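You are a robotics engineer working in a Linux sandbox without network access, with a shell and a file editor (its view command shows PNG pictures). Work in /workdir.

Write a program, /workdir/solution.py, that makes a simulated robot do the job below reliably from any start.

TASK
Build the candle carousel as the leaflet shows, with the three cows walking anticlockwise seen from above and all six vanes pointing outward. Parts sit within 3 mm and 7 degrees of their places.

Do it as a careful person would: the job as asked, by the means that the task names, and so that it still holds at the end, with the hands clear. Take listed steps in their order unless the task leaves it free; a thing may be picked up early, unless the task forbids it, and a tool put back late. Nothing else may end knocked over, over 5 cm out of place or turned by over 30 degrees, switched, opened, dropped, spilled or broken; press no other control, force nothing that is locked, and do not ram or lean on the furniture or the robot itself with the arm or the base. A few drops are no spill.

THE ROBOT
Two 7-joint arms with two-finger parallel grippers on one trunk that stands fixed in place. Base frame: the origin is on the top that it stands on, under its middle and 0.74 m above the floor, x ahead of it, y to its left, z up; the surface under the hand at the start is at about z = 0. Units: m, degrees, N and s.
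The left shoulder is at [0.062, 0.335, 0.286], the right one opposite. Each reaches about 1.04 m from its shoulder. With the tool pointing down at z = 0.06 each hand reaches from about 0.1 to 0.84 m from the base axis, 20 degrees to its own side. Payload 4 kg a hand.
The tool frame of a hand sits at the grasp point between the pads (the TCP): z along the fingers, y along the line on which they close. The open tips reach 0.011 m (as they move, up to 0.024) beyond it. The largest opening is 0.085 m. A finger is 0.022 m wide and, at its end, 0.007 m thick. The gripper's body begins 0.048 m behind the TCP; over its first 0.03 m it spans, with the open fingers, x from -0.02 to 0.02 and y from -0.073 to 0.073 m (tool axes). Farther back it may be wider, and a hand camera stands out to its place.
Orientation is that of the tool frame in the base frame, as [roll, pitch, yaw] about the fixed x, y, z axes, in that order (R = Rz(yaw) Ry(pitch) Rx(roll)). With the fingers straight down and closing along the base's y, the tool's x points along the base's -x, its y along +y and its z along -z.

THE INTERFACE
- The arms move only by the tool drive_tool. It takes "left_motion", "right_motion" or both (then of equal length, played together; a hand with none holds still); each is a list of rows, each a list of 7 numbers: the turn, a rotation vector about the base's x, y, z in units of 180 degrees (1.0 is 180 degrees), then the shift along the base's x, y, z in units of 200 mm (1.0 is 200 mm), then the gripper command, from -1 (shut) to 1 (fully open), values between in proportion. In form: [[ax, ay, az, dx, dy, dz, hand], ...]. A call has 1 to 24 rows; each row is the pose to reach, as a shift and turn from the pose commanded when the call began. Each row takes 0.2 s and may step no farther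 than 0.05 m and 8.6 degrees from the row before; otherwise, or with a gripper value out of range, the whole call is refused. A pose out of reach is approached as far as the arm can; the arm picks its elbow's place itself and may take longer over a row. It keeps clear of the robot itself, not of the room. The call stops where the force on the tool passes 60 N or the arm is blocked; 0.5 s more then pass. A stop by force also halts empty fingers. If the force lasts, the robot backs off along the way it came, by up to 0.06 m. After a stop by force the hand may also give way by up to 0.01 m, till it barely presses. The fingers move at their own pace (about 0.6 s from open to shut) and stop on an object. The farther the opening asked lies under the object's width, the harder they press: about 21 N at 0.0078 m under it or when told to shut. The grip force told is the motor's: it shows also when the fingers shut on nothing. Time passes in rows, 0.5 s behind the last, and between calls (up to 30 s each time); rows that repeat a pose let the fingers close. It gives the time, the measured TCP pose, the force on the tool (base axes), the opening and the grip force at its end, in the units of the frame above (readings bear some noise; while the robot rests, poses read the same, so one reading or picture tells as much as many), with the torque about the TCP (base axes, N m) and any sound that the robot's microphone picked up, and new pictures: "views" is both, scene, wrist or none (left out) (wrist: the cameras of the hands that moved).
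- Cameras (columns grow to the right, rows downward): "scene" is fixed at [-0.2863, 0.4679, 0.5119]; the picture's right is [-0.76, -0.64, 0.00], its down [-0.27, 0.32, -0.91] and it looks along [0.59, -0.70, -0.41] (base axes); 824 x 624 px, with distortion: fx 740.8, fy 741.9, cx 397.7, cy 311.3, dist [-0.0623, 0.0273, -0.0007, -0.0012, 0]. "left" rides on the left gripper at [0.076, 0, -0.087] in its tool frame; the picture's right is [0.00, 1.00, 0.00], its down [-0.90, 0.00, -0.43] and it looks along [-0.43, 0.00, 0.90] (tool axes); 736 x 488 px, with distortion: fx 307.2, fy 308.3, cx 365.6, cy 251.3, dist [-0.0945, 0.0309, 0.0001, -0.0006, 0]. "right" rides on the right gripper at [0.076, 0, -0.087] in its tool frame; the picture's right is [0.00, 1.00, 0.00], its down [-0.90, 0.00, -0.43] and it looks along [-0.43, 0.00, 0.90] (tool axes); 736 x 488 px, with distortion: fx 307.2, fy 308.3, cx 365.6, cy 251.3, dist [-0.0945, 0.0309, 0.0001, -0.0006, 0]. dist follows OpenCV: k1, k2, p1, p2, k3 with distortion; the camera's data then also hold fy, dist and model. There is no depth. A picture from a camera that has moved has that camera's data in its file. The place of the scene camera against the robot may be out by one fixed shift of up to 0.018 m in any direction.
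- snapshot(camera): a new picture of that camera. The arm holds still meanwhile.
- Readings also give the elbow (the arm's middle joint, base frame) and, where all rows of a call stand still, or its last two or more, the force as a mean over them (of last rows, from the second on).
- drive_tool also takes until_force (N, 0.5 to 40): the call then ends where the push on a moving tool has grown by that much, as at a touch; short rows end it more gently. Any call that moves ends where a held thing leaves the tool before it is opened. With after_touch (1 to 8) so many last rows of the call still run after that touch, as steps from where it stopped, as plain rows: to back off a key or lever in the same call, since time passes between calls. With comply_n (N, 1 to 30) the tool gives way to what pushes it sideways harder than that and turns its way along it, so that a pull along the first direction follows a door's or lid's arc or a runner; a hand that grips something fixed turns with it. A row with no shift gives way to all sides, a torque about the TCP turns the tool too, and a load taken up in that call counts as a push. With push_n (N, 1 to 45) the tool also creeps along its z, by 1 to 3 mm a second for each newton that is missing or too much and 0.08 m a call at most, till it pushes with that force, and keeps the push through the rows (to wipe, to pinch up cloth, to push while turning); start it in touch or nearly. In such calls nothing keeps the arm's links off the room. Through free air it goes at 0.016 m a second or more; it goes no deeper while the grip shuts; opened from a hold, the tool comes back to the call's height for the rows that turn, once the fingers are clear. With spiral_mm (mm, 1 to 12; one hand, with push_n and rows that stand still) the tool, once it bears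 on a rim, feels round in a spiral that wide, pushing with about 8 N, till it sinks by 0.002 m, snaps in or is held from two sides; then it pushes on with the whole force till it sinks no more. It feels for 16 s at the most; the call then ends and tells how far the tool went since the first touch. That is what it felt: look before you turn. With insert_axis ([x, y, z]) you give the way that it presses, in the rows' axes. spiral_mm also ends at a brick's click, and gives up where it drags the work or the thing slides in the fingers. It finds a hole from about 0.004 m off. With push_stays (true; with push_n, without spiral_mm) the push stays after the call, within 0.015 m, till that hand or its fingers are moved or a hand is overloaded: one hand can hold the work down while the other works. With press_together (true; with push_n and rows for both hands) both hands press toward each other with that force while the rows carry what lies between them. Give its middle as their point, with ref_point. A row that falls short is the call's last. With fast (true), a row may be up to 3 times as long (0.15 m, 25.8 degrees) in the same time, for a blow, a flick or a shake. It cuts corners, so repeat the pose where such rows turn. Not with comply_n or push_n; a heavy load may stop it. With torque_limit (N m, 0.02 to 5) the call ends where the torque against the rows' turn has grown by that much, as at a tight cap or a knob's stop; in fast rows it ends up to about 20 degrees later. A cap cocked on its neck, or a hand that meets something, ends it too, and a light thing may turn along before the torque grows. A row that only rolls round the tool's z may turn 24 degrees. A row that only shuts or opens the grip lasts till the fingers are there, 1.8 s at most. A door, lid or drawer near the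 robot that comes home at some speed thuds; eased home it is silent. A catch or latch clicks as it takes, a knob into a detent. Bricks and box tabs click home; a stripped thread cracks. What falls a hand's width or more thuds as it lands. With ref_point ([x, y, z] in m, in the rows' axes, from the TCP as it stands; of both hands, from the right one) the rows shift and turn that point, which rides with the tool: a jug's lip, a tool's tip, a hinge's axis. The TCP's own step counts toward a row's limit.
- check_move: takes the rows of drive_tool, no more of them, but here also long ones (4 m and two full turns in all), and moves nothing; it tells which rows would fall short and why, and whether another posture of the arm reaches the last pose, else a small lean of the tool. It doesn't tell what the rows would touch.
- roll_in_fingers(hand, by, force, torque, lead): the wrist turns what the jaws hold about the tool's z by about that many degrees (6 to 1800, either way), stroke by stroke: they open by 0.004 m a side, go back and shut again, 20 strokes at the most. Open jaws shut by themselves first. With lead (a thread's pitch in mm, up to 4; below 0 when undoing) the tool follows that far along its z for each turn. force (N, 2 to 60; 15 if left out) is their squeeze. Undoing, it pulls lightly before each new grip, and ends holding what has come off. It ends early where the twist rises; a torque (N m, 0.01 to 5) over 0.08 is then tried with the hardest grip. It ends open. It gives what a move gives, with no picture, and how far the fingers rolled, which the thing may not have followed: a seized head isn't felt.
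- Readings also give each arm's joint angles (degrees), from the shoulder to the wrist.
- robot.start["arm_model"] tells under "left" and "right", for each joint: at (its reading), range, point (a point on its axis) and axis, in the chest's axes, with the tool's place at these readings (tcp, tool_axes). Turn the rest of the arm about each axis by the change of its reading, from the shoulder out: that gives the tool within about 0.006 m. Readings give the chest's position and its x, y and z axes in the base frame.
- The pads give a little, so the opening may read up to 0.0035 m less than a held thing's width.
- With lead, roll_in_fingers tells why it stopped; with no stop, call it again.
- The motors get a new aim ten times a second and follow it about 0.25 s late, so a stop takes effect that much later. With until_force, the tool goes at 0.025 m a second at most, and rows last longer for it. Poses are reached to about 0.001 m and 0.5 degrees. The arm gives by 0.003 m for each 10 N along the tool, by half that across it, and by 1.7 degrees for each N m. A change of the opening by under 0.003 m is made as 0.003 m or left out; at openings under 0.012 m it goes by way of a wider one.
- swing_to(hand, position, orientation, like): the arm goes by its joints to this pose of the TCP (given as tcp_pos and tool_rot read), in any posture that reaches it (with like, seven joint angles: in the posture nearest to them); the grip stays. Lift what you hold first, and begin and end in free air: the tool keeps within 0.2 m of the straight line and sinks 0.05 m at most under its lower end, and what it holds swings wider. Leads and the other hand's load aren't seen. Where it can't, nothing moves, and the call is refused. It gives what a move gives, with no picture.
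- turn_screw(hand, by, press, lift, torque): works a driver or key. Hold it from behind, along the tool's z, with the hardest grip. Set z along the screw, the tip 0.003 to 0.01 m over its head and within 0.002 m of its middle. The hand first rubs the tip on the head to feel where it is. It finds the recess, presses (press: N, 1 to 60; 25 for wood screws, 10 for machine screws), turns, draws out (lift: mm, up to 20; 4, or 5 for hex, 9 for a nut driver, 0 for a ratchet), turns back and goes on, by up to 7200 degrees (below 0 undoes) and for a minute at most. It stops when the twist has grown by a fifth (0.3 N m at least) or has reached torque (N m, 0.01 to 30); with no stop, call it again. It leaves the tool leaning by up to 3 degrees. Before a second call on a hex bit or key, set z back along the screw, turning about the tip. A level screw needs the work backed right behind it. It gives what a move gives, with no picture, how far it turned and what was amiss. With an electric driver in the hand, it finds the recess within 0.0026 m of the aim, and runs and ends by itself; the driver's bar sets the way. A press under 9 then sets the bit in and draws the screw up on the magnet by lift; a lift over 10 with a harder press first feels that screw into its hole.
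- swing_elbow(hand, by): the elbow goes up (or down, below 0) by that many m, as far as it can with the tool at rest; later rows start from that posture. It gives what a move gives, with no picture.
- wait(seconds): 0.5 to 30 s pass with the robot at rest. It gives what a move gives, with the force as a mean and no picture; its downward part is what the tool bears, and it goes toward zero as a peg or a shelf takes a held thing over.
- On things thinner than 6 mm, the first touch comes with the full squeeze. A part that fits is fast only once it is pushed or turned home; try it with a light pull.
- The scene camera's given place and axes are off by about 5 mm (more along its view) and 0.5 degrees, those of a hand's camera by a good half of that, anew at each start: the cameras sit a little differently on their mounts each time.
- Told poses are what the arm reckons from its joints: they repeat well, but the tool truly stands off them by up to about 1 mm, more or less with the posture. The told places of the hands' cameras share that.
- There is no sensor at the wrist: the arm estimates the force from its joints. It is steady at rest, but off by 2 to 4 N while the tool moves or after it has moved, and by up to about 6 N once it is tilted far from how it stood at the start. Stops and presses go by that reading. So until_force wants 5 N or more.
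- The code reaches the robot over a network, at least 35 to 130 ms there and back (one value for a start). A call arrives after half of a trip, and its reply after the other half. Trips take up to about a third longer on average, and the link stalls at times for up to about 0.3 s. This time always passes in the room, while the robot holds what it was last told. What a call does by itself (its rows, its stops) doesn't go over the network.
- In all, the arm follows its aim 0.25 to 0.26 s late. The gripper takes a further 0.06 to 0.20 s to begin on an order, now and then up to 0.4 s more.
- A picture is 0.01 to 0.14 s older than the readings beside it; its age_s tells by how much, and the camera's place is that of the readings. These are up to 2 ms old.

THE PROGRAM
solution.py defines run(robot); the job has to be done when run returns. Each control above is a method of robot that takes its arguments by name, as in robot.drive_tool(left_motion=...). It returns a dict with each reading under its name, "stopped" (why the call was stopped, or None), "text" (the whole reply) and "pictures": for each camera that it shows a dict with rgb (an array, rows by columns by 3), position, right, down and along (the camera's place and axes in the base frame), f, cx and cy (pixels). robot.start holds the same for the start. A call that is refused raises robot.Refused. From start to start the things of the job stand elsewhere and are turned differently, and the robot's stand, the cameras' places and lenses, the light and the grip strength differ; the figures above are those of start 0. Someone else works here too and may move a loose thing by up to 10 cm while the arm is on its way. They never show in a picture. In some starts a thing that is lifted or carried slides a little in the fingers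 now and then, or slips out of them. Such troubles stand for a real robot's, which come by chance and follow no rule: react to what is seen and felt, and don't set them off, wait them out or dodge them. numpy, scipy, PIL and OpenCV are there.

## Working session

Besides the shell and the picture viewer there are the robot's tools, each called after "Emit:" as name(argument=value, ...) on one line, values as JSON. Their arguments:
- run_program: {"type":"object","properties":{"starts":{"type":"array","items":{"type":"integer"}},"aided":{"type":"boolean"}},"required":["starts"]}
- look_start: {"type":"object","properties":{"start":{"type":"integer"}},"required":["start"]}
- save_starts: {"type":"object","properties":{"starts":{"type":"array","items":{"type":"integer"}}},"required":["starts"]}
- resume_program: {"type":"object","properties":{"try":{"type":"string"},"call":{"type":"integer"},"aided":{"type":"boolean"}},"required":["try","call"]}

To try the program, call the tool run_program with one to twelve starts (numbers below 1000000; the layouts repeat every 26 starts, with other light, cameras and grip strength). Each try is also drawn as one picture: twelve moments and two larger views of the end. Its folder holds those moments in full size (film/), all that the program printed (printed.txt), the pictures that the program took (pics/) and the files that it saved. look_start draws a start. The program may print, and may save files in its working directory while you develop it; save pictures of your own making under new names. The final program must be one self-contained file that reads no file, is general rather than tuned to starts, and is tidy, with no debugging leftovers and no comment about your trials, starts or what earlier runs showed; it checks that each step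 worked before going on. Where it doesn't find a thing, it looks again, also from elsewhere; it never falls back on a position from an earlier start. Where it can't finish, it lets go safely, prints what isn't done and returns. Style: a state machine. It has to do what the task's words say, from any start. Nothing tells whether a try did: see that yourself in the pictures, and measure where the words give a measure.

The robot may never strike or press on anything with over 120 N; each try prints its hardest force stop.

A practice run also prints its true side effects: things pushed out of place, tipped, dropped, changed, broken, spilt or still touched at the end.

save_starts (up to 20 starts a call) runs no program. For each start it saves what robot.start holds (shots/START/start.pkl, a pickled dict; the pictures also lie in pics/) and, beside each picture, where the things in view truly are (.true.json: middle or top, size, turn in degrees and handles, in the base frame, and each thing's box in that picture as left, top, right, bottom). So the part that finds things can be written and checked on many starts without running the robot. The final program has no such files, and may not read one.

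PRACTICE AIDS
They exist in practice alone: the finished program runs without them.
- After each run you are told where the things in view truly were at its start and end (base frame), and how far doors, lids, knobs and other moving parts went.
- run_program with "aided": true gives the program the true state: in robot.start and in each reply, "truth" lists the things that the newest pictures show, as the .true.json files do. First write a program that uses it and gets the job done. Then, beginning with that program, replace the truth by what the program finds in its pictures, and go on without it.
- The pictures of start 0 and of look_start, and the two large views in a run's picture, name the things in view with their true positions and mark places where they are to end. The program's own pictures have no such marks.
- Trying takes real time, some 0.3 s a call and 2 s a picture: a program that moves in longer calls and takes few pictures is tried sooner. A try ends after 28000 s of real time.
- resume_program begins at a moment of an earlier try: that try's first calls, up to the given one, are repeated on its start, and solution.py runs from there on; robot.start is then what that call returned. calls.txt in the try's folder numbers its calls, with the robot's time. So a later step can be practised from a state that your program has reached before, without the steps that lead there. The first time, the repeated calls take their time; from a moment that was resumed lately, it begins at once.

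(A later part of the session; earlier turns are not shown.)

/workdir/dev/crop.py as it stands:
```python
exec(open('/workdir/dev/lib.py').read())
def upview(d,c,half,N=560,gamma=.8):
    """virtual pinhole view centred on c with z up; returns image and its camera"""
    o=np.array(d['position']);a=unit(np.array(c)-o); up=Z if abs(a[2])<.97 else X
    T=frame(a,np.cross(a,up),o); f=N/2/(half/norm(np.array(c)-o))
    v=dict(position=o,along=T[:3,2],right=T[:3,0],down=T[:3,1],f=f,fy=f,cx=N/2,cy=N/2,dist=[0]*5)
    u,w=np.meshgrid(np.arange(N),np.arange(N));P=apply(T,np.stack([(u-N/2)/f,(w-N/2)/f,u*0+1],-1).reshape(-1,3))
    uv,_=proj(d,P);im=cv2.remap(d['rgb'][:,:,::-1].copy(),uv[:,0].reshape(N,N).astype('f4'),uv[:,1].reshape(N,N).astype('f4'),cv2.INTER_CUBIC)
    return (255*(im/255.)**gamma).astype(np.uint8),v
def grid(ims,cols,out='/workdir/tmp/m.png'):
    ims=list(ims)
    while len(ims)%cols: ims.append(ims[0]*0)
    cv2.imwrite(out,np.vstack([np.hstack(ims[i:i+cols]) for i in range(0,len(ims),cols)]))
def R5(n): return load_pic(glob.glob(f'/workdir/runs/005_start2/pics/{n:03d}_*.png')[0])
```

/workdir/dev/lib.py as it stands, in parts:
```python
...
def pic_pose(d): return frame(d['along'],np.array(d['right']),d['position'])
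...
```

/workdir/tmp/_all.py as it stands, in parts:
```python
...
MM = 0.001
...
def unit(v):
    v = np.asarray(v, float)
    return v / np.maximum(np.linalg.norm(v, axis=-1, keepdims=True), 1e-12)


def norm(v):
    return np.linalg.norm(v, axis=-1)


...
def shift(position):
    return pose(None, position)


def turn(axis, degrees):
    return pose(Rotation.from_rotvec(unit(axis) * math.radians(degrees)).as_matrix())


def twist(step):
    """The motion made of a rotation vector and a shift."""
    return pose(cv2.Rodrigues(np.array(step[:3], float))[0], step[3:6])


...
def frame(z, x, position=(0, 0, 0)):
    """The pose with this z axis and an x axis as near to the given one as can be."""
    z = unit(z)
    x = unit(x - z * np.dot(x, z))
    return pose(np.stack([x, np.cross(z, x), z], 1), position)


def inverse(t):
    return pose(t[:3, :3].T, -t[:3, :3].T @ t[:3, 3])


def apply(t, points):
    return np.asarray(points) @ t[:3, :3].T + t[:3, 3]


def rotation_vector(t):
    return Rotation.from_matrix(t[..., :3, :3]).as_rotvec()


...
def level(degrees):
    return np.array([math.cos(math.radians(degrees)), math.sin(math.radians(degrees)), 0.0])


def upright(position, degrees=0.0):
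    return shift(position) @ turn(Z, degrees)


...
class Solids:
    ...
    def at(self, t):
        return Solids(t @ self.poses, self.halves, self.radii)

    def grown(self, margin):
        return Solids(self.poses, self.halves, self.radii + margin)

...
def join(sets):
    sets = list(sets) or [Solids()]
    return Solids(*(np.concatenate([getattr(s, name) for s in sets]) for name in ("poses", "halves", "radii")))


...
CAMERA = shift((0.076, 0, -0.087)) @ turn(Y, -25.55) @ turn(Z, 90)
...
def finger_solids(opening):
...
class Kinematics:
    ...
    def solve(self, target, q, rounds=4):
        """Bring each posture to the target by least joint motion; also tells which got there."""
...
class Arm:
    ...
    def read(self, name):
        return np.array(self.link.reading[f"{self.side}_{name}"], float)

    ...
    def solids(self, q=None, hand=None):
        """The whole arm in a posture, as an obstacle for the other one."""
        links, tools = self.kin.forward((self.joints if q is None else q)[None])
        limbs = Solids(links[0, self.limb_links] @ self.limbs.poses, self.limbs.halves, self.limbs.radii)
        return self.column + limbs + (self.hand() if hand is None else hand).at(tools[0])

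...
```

View /workdir/tmp/m.png

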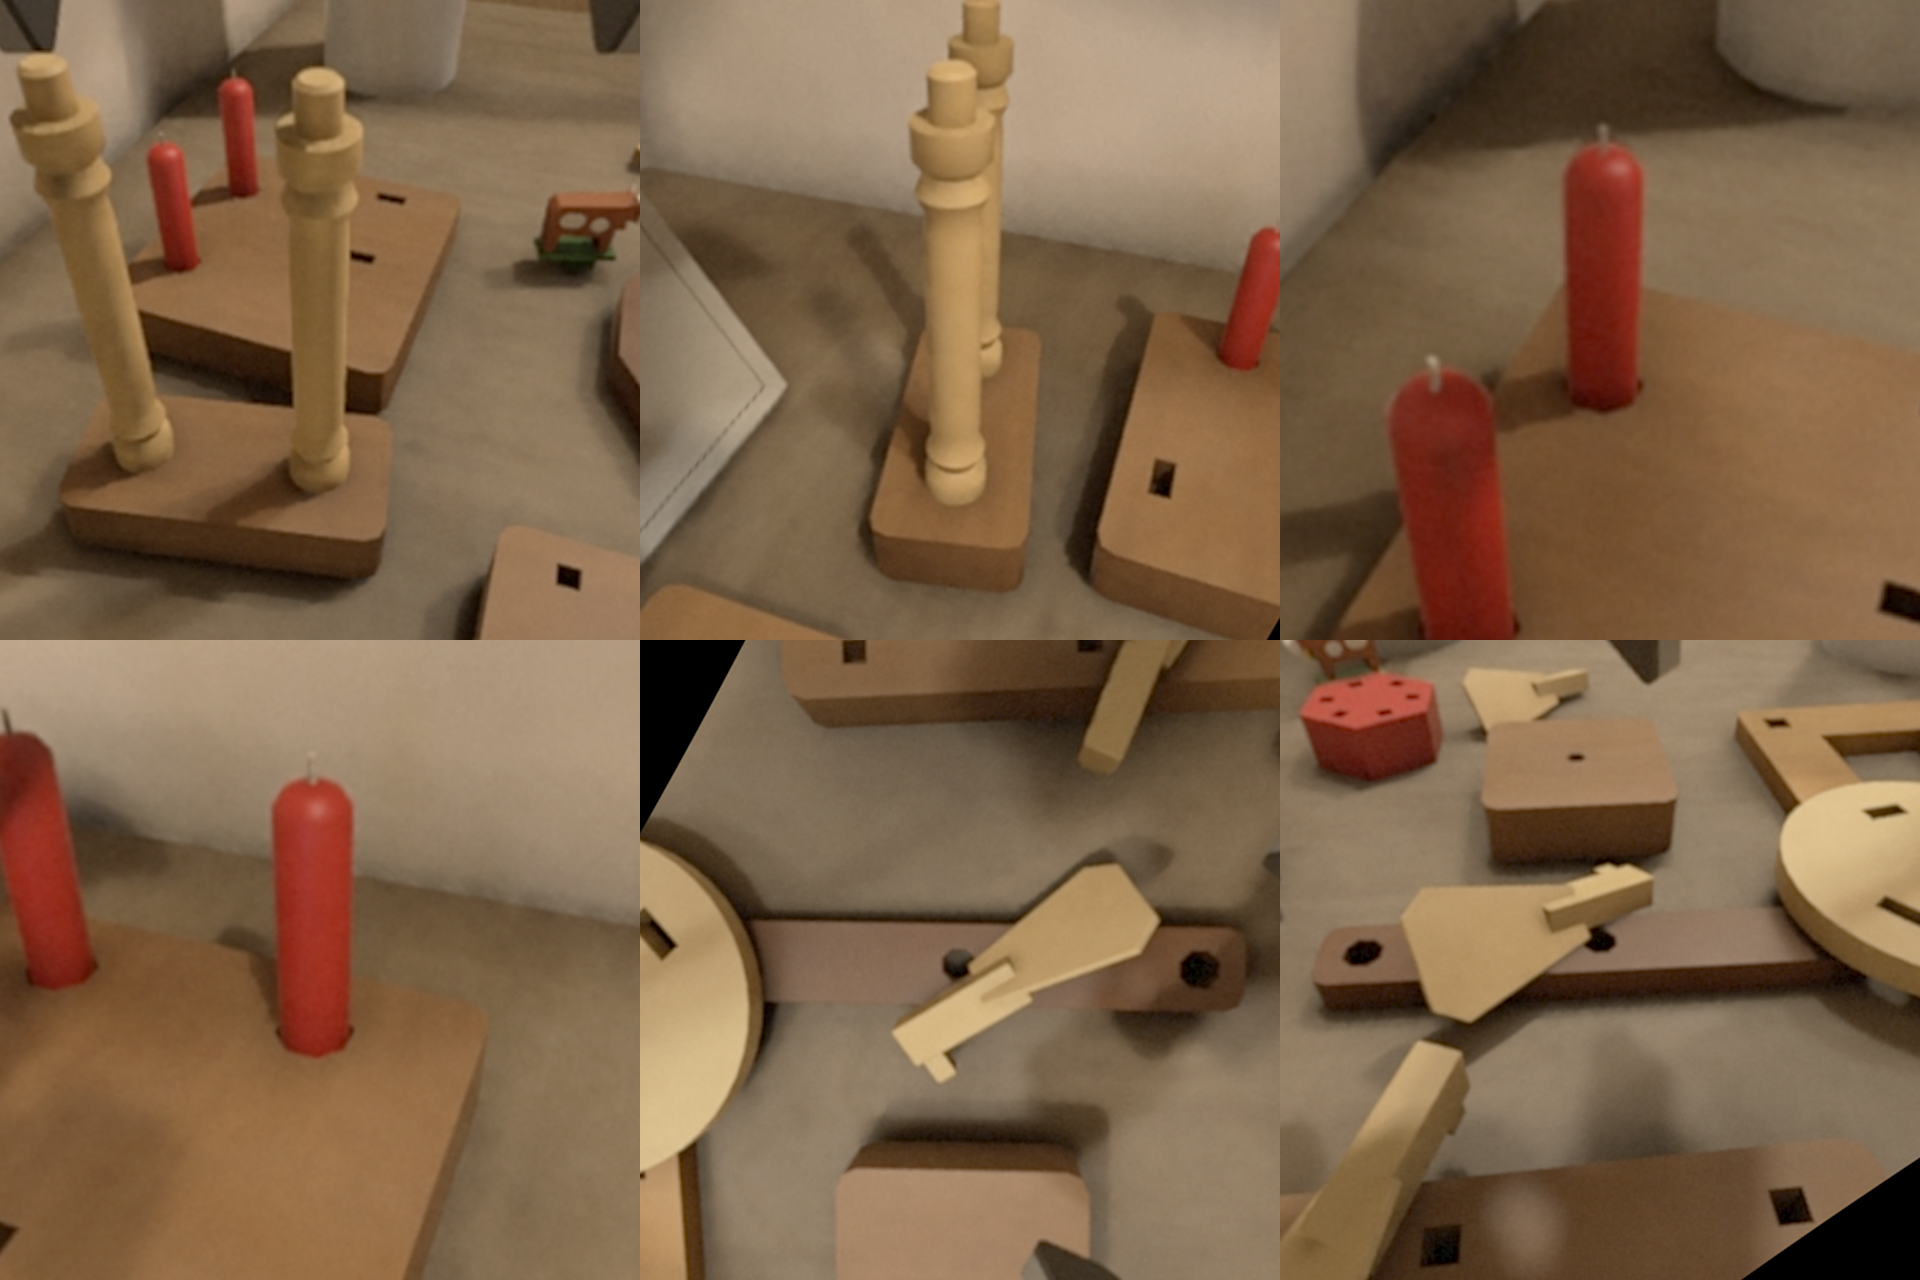

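View /workdir/tmp/m2.png

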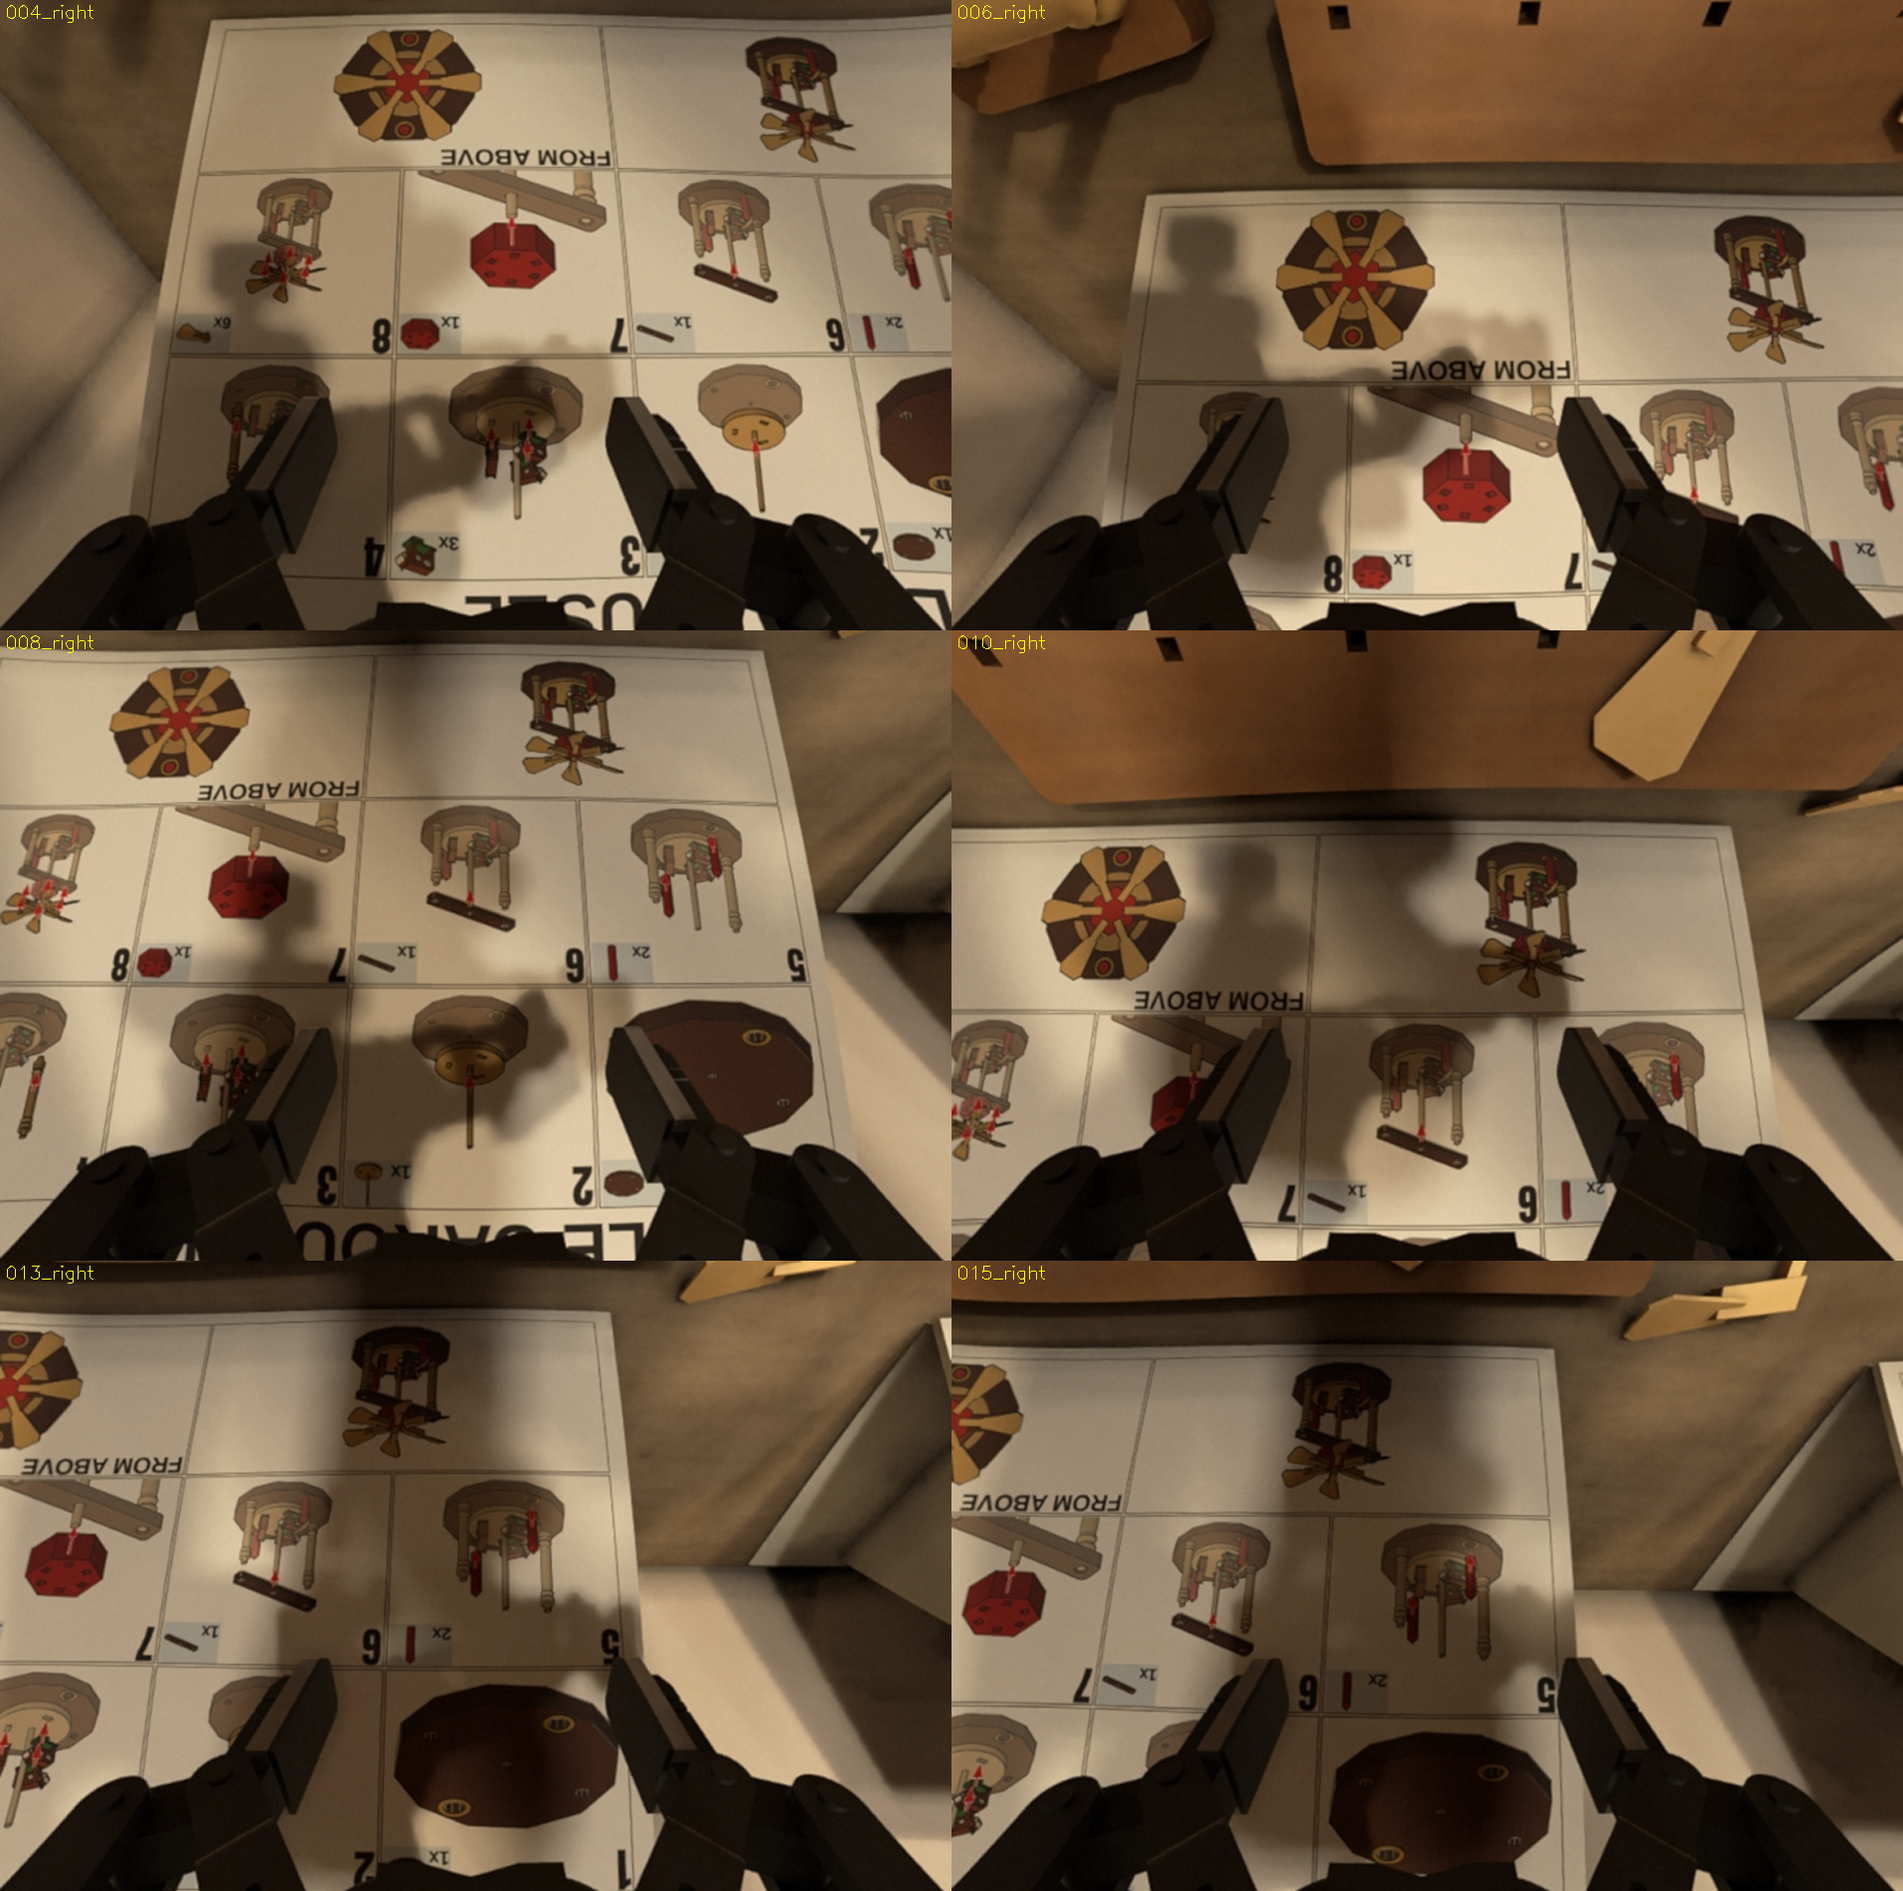

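```bash
cd /workdir; cat > src/c_shapes.py <<'E'


# ------------------------------------------------------------------ shapes as the cameras see them

TOP, LIGHT, DARK, BROWN, RED, HIDE, GREEN, WHITE = range(8)


def polygon(apothem, sides, centre=(0, 0), phase=0.0):
    """The corners of a regular polygon with a flat toward the phase angle."""
    a = np.radians(phase) + (np.arange(sides) + 0.5) * 2 * np.pi / sides
    return np.array(centre) + np.stack([np.cos(a), np.sin(a)], 1) * apothem / math.cos(math.pi / sides)


def circle(radius, sides=24, centre=(0, 0)):
    return polygon(radius * (1 - (math.pi / sides) ** 2 / 6), sides, centre)


def oblong(half_x, half_y, corner=0.0):
    signs = np.array([(1, 1), (-1, 1), (-1, -1), (1, -1)])
    if not corner:
        return signs * [half_x, half_y]
    a = np.radians(90 * np.arange(4)[:, None] + np.linspace(0, 90, 5))
    return (signs[:, None] * [half_x - corner, half_y - corner] + corner * np.stack([np.cos(a), np.sin(a)], 2)).reshape(-1, 2)


def flat(outline, z):
    """An outline in millimetres as points in metres at a height."""
    return MM * np.column_stack([outline, np.full(len(outline), z)])


def prism(outline, low, high):
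    return np.vstack([flat(outline, low), flat(outline, high)])


def cuboid(x0, x1, y0, y1, z0, z1):
    return MM * np.array(list(itertools.product((x0, x1), (y0, y1), (z0, z1))), float)


def lathe(*profile):
    return np.vstack([flat(circle(radius), z) for radius, z in profile])


def sideways(profile, half):
    """A profile drawn in the x-z plane, given a thickness along y."""
    return prism(np.array(profile, float), -half, half)[:, [0, 2, 1]]


class Hulls:
    """Convex bodies given by their face planes, to find what they hide."""

    def __init__(self, planes, counts):
        self.planes, self.counts = planes, np.asarray(counts, int)
        self.starts = np.cumsum(self.counts) - self.counts

    @classmethod
    def around(cls, solids):
        normals = np.concatenate([solids.poses[:, :3, :3], -solids.poses[:, :3, :3]], 2).transpose(0, 2, 1)
        reach = np.tile(solids.halves + solids.radii[:, None], 2) + np.einsum("nkj,nj->nk", normals, solids.poses[:, :3, 3])
        return cls(np.concatenate([normals, -reach[..., None]], 2).reshape(-1, 4), [6] * len(solids))

    def hide(self, points, eyes, margin):
        """Which points have a body, grown by the margin, between them and the eye."""
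        if not len(self.counts) or not len(points):
            return np.zeros(len(points), bool)
        normals, offsets = self.planes[:, :3].astype("f4"), (self.planes[:, 3:] - margin).astype("f4")
        here = normals @ points.T.astype("f4") + offsets
        drop = here - (normals @ np.atleast_2d(eyes).T.astype("f4") + offsets)
        crossing = here / np.where(np.abs(drop) < 1e-9, np.float32(1e-9), drop)
        enter = np.maximum.reduceat(np.where(drop > -1e-9, crossing, 0), self.starts)
        leave = np.minimum.reduceat(np.where(drop > -1e-9, 1, crossing), self.starts)
        return (np.maximum(enter, 0) < np.minimum(leave, 1)).any(0)


class Shape:
    """A thing made of convex coloured pieces, with the outlines of holes and spots on its faces."""

    def __init__(self, pieces, marks=()):
        self.pieces = [points for _, points in pieces]
        self.colours = sorted({colour for colour, _ in pieces})
        self.points = np.vstack(self.pieces + list(marks))
        self.middle = (self.points.min(0) + self.points.max(0)) / 2
        self.radius = norm(self.points - self.middle).max()
        edges, sides, planes, triangles, first = [], [], [], [], 0
        for colour, points in pieces:
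            hull = ConvexHull(points)
            normals = hull.equations[:, :3]
            for face, corners in enumerate(hull.simplices):
                triangles.append((points[corners], normals[face], colour))
                for k, other in enumerate(hull.neighbors[face]):
                    if other > face and normals[face] @ normals[other] < 1 - 1e-7:
                        edges.append(first + np.delete(corners, k))
                        sides.append(normals[[face, other]])
            planes.append(hull.equations[np.unique(hull.equations.round(6) + 0.0, axis=0, return_index=True)[1]])
            first += len(points)
        self.sharp = [a @ b < 0.75 for a, b in sides] + [True] * sum(map(len, marks))
        for points in marks:
            normal = unit(np.cross(points[1] - points[0], points[2] - points[1]))
            edges += [(first + k, first + (k + 1) % len(points)) for k in range(len(points))]
            sides += [(normal, normal)] * len(points)
            first += len(points)
        self.edges, self.sides, self.sharp = np.array(edges), np.array(sides), np.array(self.sharp)
        self.hulls = Hulls(np.vstack(planes), [len(p) for p in planes])
        self.triangles = [np.array(column) for column in zip(*triangles)]

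    def outline(self, eye, spacing):
        """Points on the edges that face the eye, as (edge, share of the way along it)."""
        ends = self.points[self.edges]
        sight = unit(eye - ends.mean(1))
        facing = np.einsum("nkj,nj->nk", self.sides, sight)
        shown = np.flatnonzero((facing.max(1) > 0) & ((facing.min(1) <= 0) | self.sharp & (facing.min(1) > 0.12)))
        run = np.cumsum(norm(np.cross(ends[shown, 1] - ends[shown, 0], sight[shown])))
        steps = np.arange(spacing / 2, run[-1], spacing)
        k = np.searchsorted(run, steps)
        return shown[k], 1 - (run[k] - steps) / np.diff(run, prepend=0)[k]
E
cat > src/f_vision.py <<'E'


# ------------------------------------------------------------------ pictures and edges

CANVAS = (792, 536)
CENTRE = np.array(CANVAS) / 2


class Lens:
    """One hand camera: how to straighten its pictures, and how far off its told place it sits."""

    def __init__(self, picture):
        self.focal = float(picture["f"])
        given = np.array([[picture["f"], 0, picture["cx"]], [0, picture["fy"], picture["cy"]], [0, 0, 1.0]])
        wanted = np.array([[self.focal, 0, CENTRE[0]], [0, self.focal, CENTRE[1]], [0, 0, 1.0]])
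        self.maps = cv2.initUndistortRectifyMap(given, np.array(picture["dist"], float), None, wanted, CANVAS, cv2.CV_32FC1)
        height, width = picture["rgb"].shape[:2]
        self.covered = (np.abs(self.maps[0] - width / 2) < width / 2 - 3) & (np.abs(self.maps[1] - height / 2) < height / 2 - 3)
        self.offset = np.eye(4)


class View:
    """A straightened picture with the place it was taken from and the robot parts that block it."""

    def __init__(self, lens, picture, blocking):
        self.lens = lens
        self.rgb = cv2.remap(np.ascontiguousarray(picture["rgb"]), *lens.maps, cv2.INTER_CUBIC, borderMode=cv2.BORDER_REPLICATE)
        self.told = frame(picture["along"], np.array(picture["right"], float), picture["position"])
        self.offset = np.eye(4)
        self.free = lens.covered.astype(np.uint8)
        corners = np.array(list(itertools.product((-1, 1), repeat=3)))
        for t, half, radius in zip(blocking.poses, blocking.halves, blocking.radii):
            self.paint(self.free, apply(t, corners * (half + radius)), 0)

    @property
    def pose(self):
        return self.told @ self.lens.offset @ self.offset

    def project(self, points):
        """Pixels and depths of points in the base frame."""
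        seen = apply(inverse(self.pose), points)
        depth = np.maximum(seen[..., 2:], 1e-3)
        return seen[..., :2] * (self.lens.focal / depth) + CENTRE, seen[..., 2]

    def paint(self, image, points, value):
        """Fill the outline of a convex body."""
        pixels, depth = self.project(points)
        if (depth > 0.01).any():
            outline = cv2.convexHull(np.rint(8 * np.clip(pixels[depth > 0.01], -3000, 3000)).astype(np.int32))
            cv2.fillConvexPoly(image, outline, value, shift=3)

    def sees(self, pixels):
        return sample(self.free, pixels, cv2.INTER_NEAREST) > 0


def sample(image, pixels, how=cv2.INTER_LINEAR):
    """The picture's values at pixels of any array shape; zero outside it."""
    count = pixels[..., 0].size
    rows = np.zeros((-(-count // 256) or 1, 256, 2), "f4")
    rows.reshape(-1, 2)[:count] = pixels.reshape(-1, 2)
    return cv2.remap(image, rows, None, how).reshape(-1, *image.shape[2:])[:count].reshape(pixels.shape[:-1] + image.shape[2:])


class Edges:
    """Points on a thing's visible edges in one view, and the steps in brightness found across them."""

    def __init__(self, view, shape, place, others, reach, spacing=3.0):
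        eye = view.pose[:3, 3]
        own_eye = apply(inverse(place), eye)
        pixel = norm(own_eye - shape.middle) / view.lens.focal
        edge, share = shape.outline(own_eye, pixel * max(spacing, shape.radius / pixel / 30))
        a, b = shape.points[shape.edges[edge]].transpose(1, 0, 2)
        points = a + share[:, None] * (b - a)
        pixels, depth = view.project(apply(place, points))
        keep = np.flatnonzero(view.sees(pixels) & (depth > 0.03))
        keep = keep[~shape.hulls.hide(points[keep], own_eye, -0.05 * MM)]
        for other_shape, other_place in others:
            to_other = inverse(other_place) @ place
            middle = apply(inverse(to_other), other_shape.middle) - own_eye
            sight = points[keep] - own_eye
            share_of_way = np.clip(sight @ middle / (sight * sight).sum(1), 0, 1)
            near = np.flatnonzero(norm(sight * share_of_way[:, None] - middle) < other_shape.radius)
            if len(near):
                hidden = other_shape.hulls.hide(apply(to_other, points[keep[near]] + 1.5 * MM * unit(-sight[near])),
                                                apply(to_other, own_eye), 0.3 * MM)
                keep = np.delete(keep, near[hidden])
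        self.edge, self.share, self.points, self.pixels = edge[keep], share[keep], points[keep], pixels[keep]
        along = unit(view.project(apply(place, self.points + MM * unit(b - a)[keep]))[0] - self.pixels)
        self.normals = along[:, ::-1] * [1, -1]
        self.find_steps(view, along, reach)
        to_camera = inverse(view.pose) @ place
        seen = apply(to_camera, self.points)
        pull = np.column_stack([self.normals, -(self.normals * seen[:, :2]).sum(1) / seen[:, 2]]) * view.lens.focal / seen[:, 2:]
        self.by_camera = -np.hstack([np.cross(seen, pull), pull])
        pull = pull @ to_camera[:3, :3]
        self.by_thing = np.hstack([np.cross(self.points, pull), pull])

    def find_steps(self, view, along, reach):
        steps = np.arange(-reach - 2, reach + 2.1, 0.5)
        pixels = (self.pixels[:, None, None] + steps[:, None, None] * self.normals[:, None, None]
                  + np.array([-1.3, 0, 1.3])[:, None] * along[:, None, None])
        profile = sample(view.rgb, pixels).mean(2, dtype="f4")
        slope = (profile[:, 4:] + profile[:, 3:-1] - profile[:, 1:-3] - profile[:, :-4]) / 3
        size = norm(slope)
        before, peak, after = size[:, :-2], size[:, 1:-1], size[:, 2:]
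        contrast = peak / (1.6 + 0.012 * norm(profile[:, 3:-3]))
        free = view.sees(pixels[:, 3:-3, 1])
        self.strengths = ((peak > before) & (peak >= after) & free) * contrast ** 3 / (1 + contrast ** 3)
        self.offsets = steps[3:-3] + 0.25 * (before - after) / np.minimum(before + after - 2 * peak, -1e-6)

    def match(self, moved, blur):
        """Where the points are drawn to, and how firmly, if they have moved by so many pixels."""
        weights = self.strengths * np.exp(-0.5 * np.minimum(((self.offsets - moved[:, None]) / blur) ** 2, 50))
        total = weights.sum(1) + 1e-9
        return (weights * self.offsets).sum(1) / total, total / (total + 0.25)
E
cat > dev/draw.py <<'E'
exec(open('/workdir/dev/crop.py').read())
_L={}
def mkview(d,side=None,width=.085,lens=None):
    if lens is None:
        k=(round(d['f'],3),round(d['cx'],3),side); lens=_L.setdefault(k,None) or Lens(d); _L[k]=lens
    tool=pic_pose(d)@inverse(CAMERA)
    return View(lens,d,finger_solids(width).grown(.003).at(tool))
def overlay(v,things,c,half,N=480,gamma=.75,edges=True,img=None):
    """crop round c with the visible edge points of things [(shape,pose)]"""
    (u,),(z,)=v.project(np.array([c])); r=half*v.lens.focal/max(z,.03); k=N/2/r
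    M=np.array([[k,0,N/2-k*u[0]],[0,k,N/2-k*u[1]]]); im=cv2.warpAffine((v.rgb if img is None else img)[:,:,::-1],M,(N,N),flags=cv2.INTER_CUBIC)
    im=(255*(im/255.)**gamma).astype(np.uint8)
    for i,(s,T) in enumerate(things if edges else []):
        e=Edges(v,s,T,things[:i]+things[i+1:],2,1.5); t,w=e.match(np.zeros(len(e.points)),.6)
        for p,ww in zip(e.pixels,w):
            q=np.rint(8*(M[:,:2]@p+M[:,2])).astype(int); cv2.circle(im,tuple(q.tolist()),8,(0,255,0) if ww>.5 else (255,80,255),-1,cv2.LINE_AA,3)
    return im
E
cat > dev/dims.py <<'E'
exec(open('/workdir/dev/draw.py').read())
def dimfit(build,P,free,items,sched=((6,3),(4,2),(3,1.2),(2,.7),(2,.5),(2,.4),(2,.4)),sd=(.15,1.0),psd=None,quiet=False):
    """items: list of [pose, views]; views get their own offsets; P dict of dims (updated)"""
    views=[];[views.append(v) for it in items for v in it[1] if v not in views]
    P0=dict(P);n=len(free)+6*len(items)+6*len(views)
    for reach,blur in sched:
        S=build(P); dV=[]
        for k in free: dV.append((build({**P,k:P[k]+.01}).points-S.points)/.01)
        dV=np.array(dV).reshape(len(free),len(S.points),3);rows=[]
        for i,it in enumerate(items):
            for v in it[1]:
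                e=Edges(v,S,it[0],it[2] if len(it)>2 else [],reach,1.5);J=np.zeros((len(e.points),n));ab=S.edges[e.edge]
                dp=dV[:,ab[:,0]]*(1-e.share)[:,None]+dV[:,ab[:,1]]*e.share[:,None]
                J[:,:len(free)]=np.einsum('knj,nj->nk',dp,e.by_thing[:,3:]);o=len(free)+6*i;J[:,o:o+6]=e.by_thing
                o=len(free)+6*len(items)+6*views.index(v);J[:,o:o+6]=e.by_camera;rows.append((e,J))
        pr=np.r_[[1/3**2]*len(free),np.tile(1/np.array(psd or [1,1,1,.05,.05,.05])**2,len(items)),np.tile([1/math.radians(sd[0])**2]*3+[1/(sd[1]*MM)**2]*3,len(views))]
        cur=np.r_[[P[k]-P0[k] for k in free],np.zeros(6*len(items)),np.concatenate([np.r_[rotation_vector(v.offset),v.offset[:3,3]] for v in views])]
        x=np.zeros(n)
        for _ in range(6):
            H=np.diag(pr);b=-pr*cur;res=[]
            for e,J in rows:
                t,w=e.match(J@x,blur);H=H+(J.T*w)@J/.6**2;b=b+J.T@(w*t)/.6**2;res.append(((t-J@x)[w>.5],w))
            x=np.linalg.solve(H,b)
        for j,k in enumerate(free):P[k]+=x[j]
        for i,it in enumerate(items):o=len(free)+6*i;it[0]=it[0]@twist(x[o:o+6])
        for i,v in enumerate(views):o=len(free)+6*len(items)+6*i;v.offset=v.offset@twist(x[o:o+6])
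    sdv=np.sqrt(np.diag(np.linalg.inv(H)))
    if not quiet:
        print(' '.join(f'{k}={P[k]:.2f}±{sdv[j]:.2f}' for j,k in enumerate(free)))
        print('rms',np.sqrt(np.mean(np.concatenate([r for r,_ in res])**2)).round(3),'support',[float((w>.5).mean().round(2)) for _,w in res if len(w)])
    return P
E
cat > tmp/a.py <<'E'
exec(open('/workdir/dev/dims.py').read())
def base(p):
    h=p['h']
    m=[flat(polygon(p['c'],8),h)]+[flat(polygon(p['p'],8,(s*p['rp'],0)),h) for s in(1,-1)]+[flat(polygon(p['k'],8,(0,s*p['rk'])),h) for s in(1,-1)]+[flat(circle(p['ring'],24,(0,s*p['rk'])),h+.3) for s in(1,-1)]
    return Shape([(DARK,prism(polygon(p['a'],12),0,h))],m)
def hub(p):
    h=p['h']
    return Shape([(RED,prism(polygon(p['a'],6),0,h))],[flat(polygon(p['s'],4,p['r']*level(60*k)[:2],60*k),h) for k in range(6)])
V=[mkview(R5(n)) for n in (28,32,35,40)]
P=dict(a=83,h=18,c=3,p=5,k=7.4,rp=68,rk=68,ring=12.5);it=[[upright((.298,-.084,0),-90),V]]
dimfit(base,P,['h','c','p','k','rp','rk','ring'],it,sched=((14,6),(8,4),(6,3),(4,2),(3,1.2),(2,.7),(2,.5),(2,.4)));print(it[0][0]);print([(v.offset[:3,3]*1000).round(2) for v in V])
ims=[overlay(v,[(base(P),it[0][0])],(.298,-.084,.015),.1,N=640) for v in V[:3]]
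V=[mkview(R5(n)) for n in (45,50,55)]
P=dict(a=27,h=25,s=3.2,r=19);it=[[upright((.177,.02,0),-90),V]]
dimfit(hub,P,['h','s','r'],it,sched=((14,6),(8,4),(6,3),(4,2),(3,1.2),(2,.7),(2,.5),(2,.4)));print(it[0][0]);print([(v.offset[:3,3]*1000).round(2) for v in V])
ims+=[overlay(v,[(hub(P),it[0][0])],(.177,.02,.015),.045,N=640) for v in V[:3]]
grid(ims,3)
E
time python3 tmp/a.py
```

```text
h=17.75±0.09 c=2.94±0.10 p=4.92±0.05 k=7.21±0.04 rp=68.96±0.07 rk=68.97±0.04 ring=12.55±0.03
rms 0.224 support [0.93, 0.87, 0.95, 0.88]
[[ 0.0055  1.      0.0014  0.299 ]
 [-1.      0.0055  0.0017 -0.0849]
 [ 0.0017 -0.0014  1.      0.0019]
 [ 0.      0.      0.      1.    ]]
[array([ 0.21, -0.9 , -1.4 ]), array([ 0.76, -1.22, -1.11]), array([ 0.49, -1.33,  0.09]), array([ 0.25, -1.61, -1.68])]
h=24.90±0.10 s=3.01±0.02 r=18.93±0.03
rms 0.178 support [1.0, 0.99, 0.95]
[[-0.      1.      0.0019  0.1783]
 [-1.     -0.      0.0018  0.019 ]
 [ 0.0018 -0.0019  1.      0.0014]
 [ 0.      0.      0.      1.    ]]
[array([ 0.38, -1.12, -0.49]), array([ 0.3 , -1.27, -1.35]), array([ 0.27, -1.07, -0.99])]
real	0m0.926s
user	0m1.113s
sys	0m0.060s
```

View /workdir/tmp/m.png

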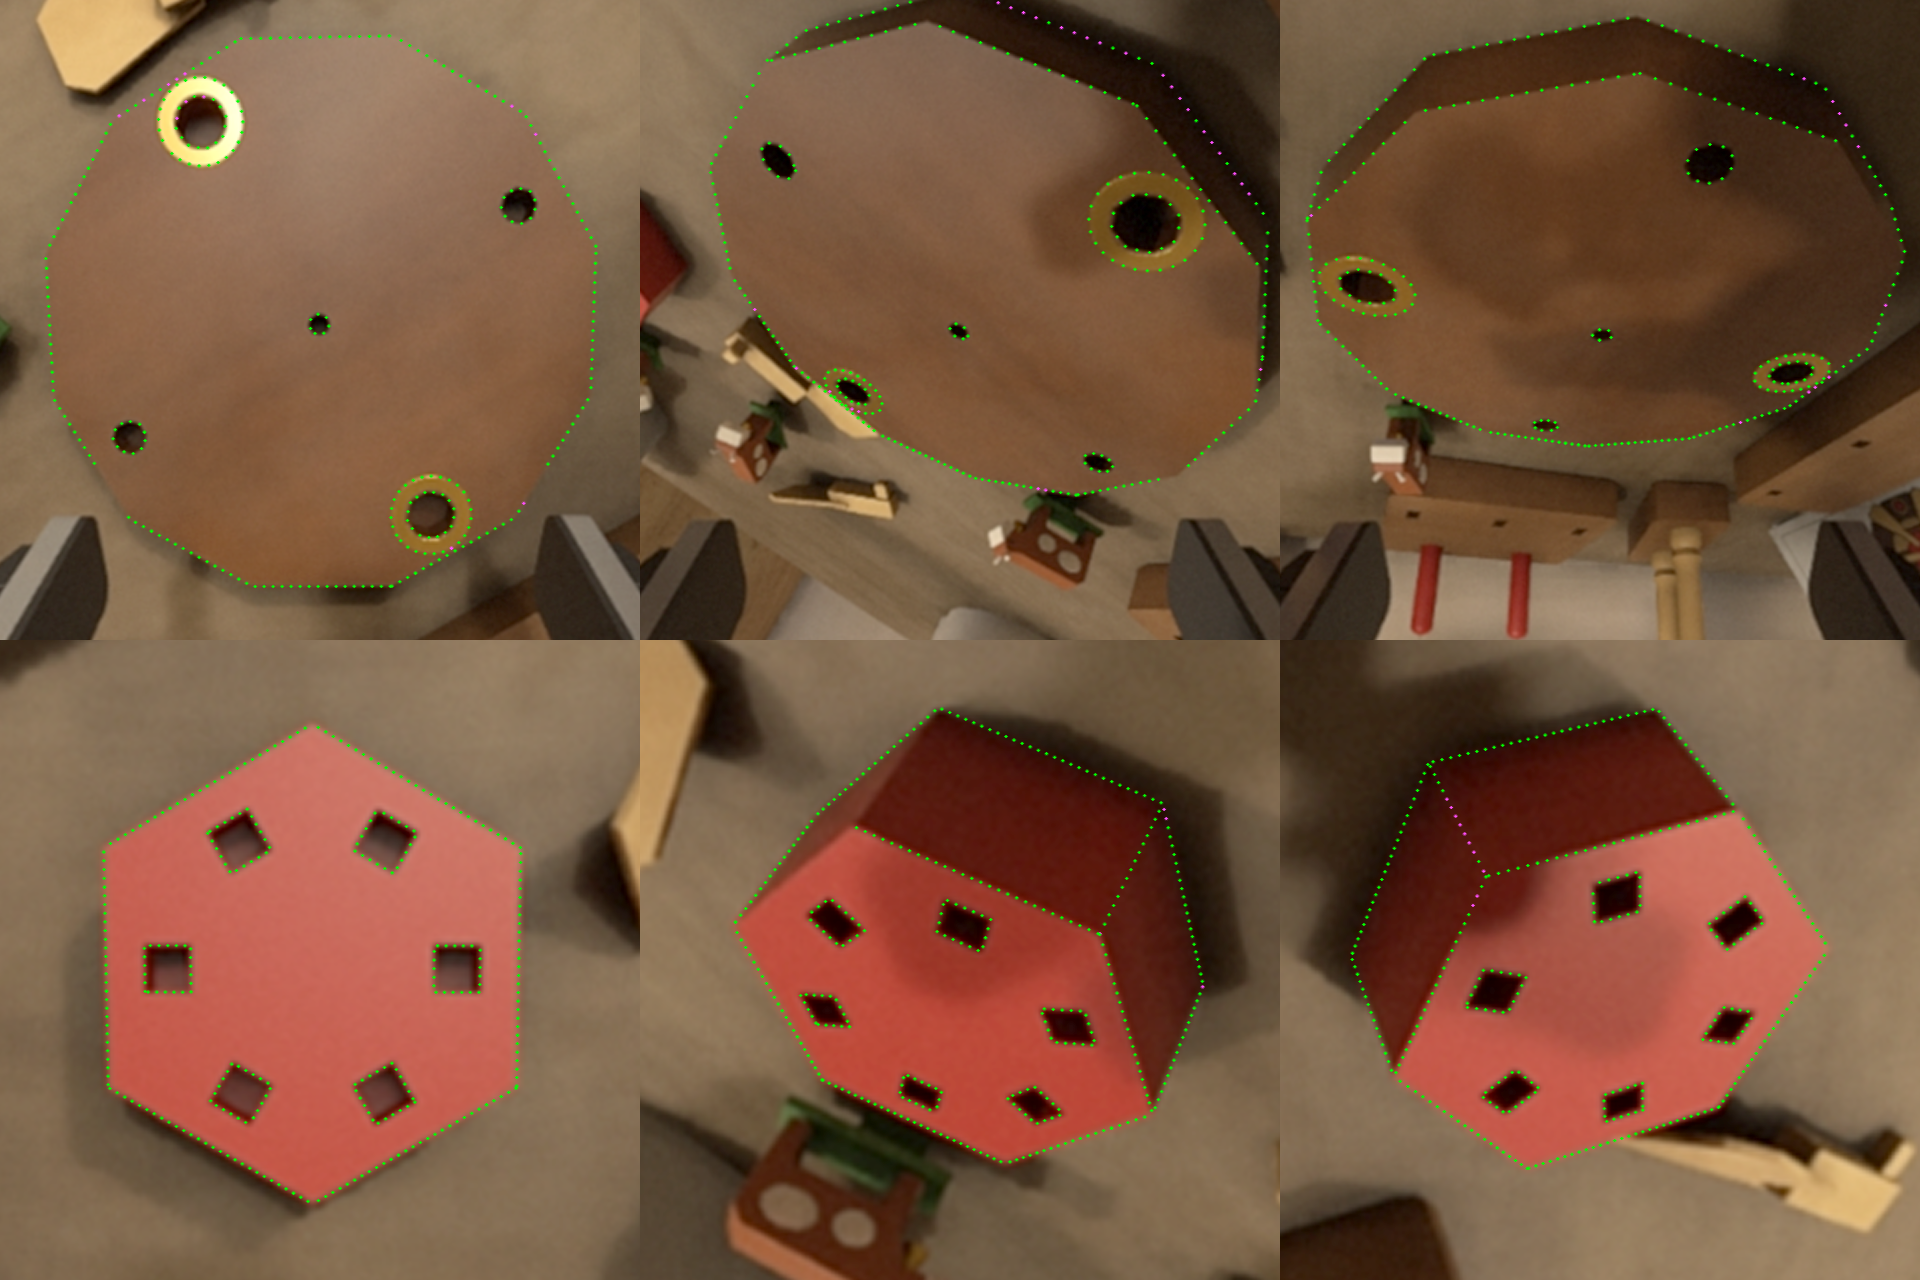

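```bash
cd /workdir
cat > tmp/a.py <<'E'
exec(open('/workdir/dev/dims.py').read())
import pickle
# mount correction from base+hub (right) ; left from the platter later
def vane(p):
    out=np.array([(p['b0'],p['w0']),(p['b1'],p['w1']),(p['b2'],p['w2'])]);out=np.vstack([out,out[::-1]*[1,-1]])
    blade=apply(shift((0,p['by']*MM,p['bz']*MM))@turn(X,p['tilt']),prism(out,-p['t'],p['t']))
    s,c=p['s'],p['c']
    peg=np.vstack([prism(oblong(s,s),-p['L']+c,1),flat(oblong(s-c,s-c),-p['L'])])
    return Shape([(LIGHT,cuboid(p['r0'],p['r1'],-p['rw'],p['rw'],0,p['rh'])),(LIGHT,peg),(LIGHT,blade)])
P=dict(b0=21,b1=63,b2=72,w0=8,w1=19,w2=11,by=0,bz=9.5,tilt=-35,t=1,s=2.7,c=.7,L=8,r0=-4.5,r1=32,rw=4,rh=12)
def from_truth(c,yaw,roll,S):
    return upright(c,yaw)@turn(X,roll)@shift(-S.middle)
sets=[((.187,-.076,.009),-95,161,(60,65,70,75)),((.137,.09,.01),-49,75,(114,119,123)),((.42,.06,.029),-22,0,(128,132,137,142,146))]
ims=[]
for c,yaw,roll,ns in sets:
    V=[mkview(R5(n)) for n in ns]
    for sg in(1,-1):
      for tl in(35,-35):
        S=vane({**P,'tilt':tl})
        ims.append(overlay(V[1],[(S,from_truth(c,yaw,sg*roll,S))],c,.05,N=400))
grid(ims,4)
E
time python3 tmp/a.py
```

```text
real	0m0.825s
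user	0m0.953s
sys	0m0.094s
```

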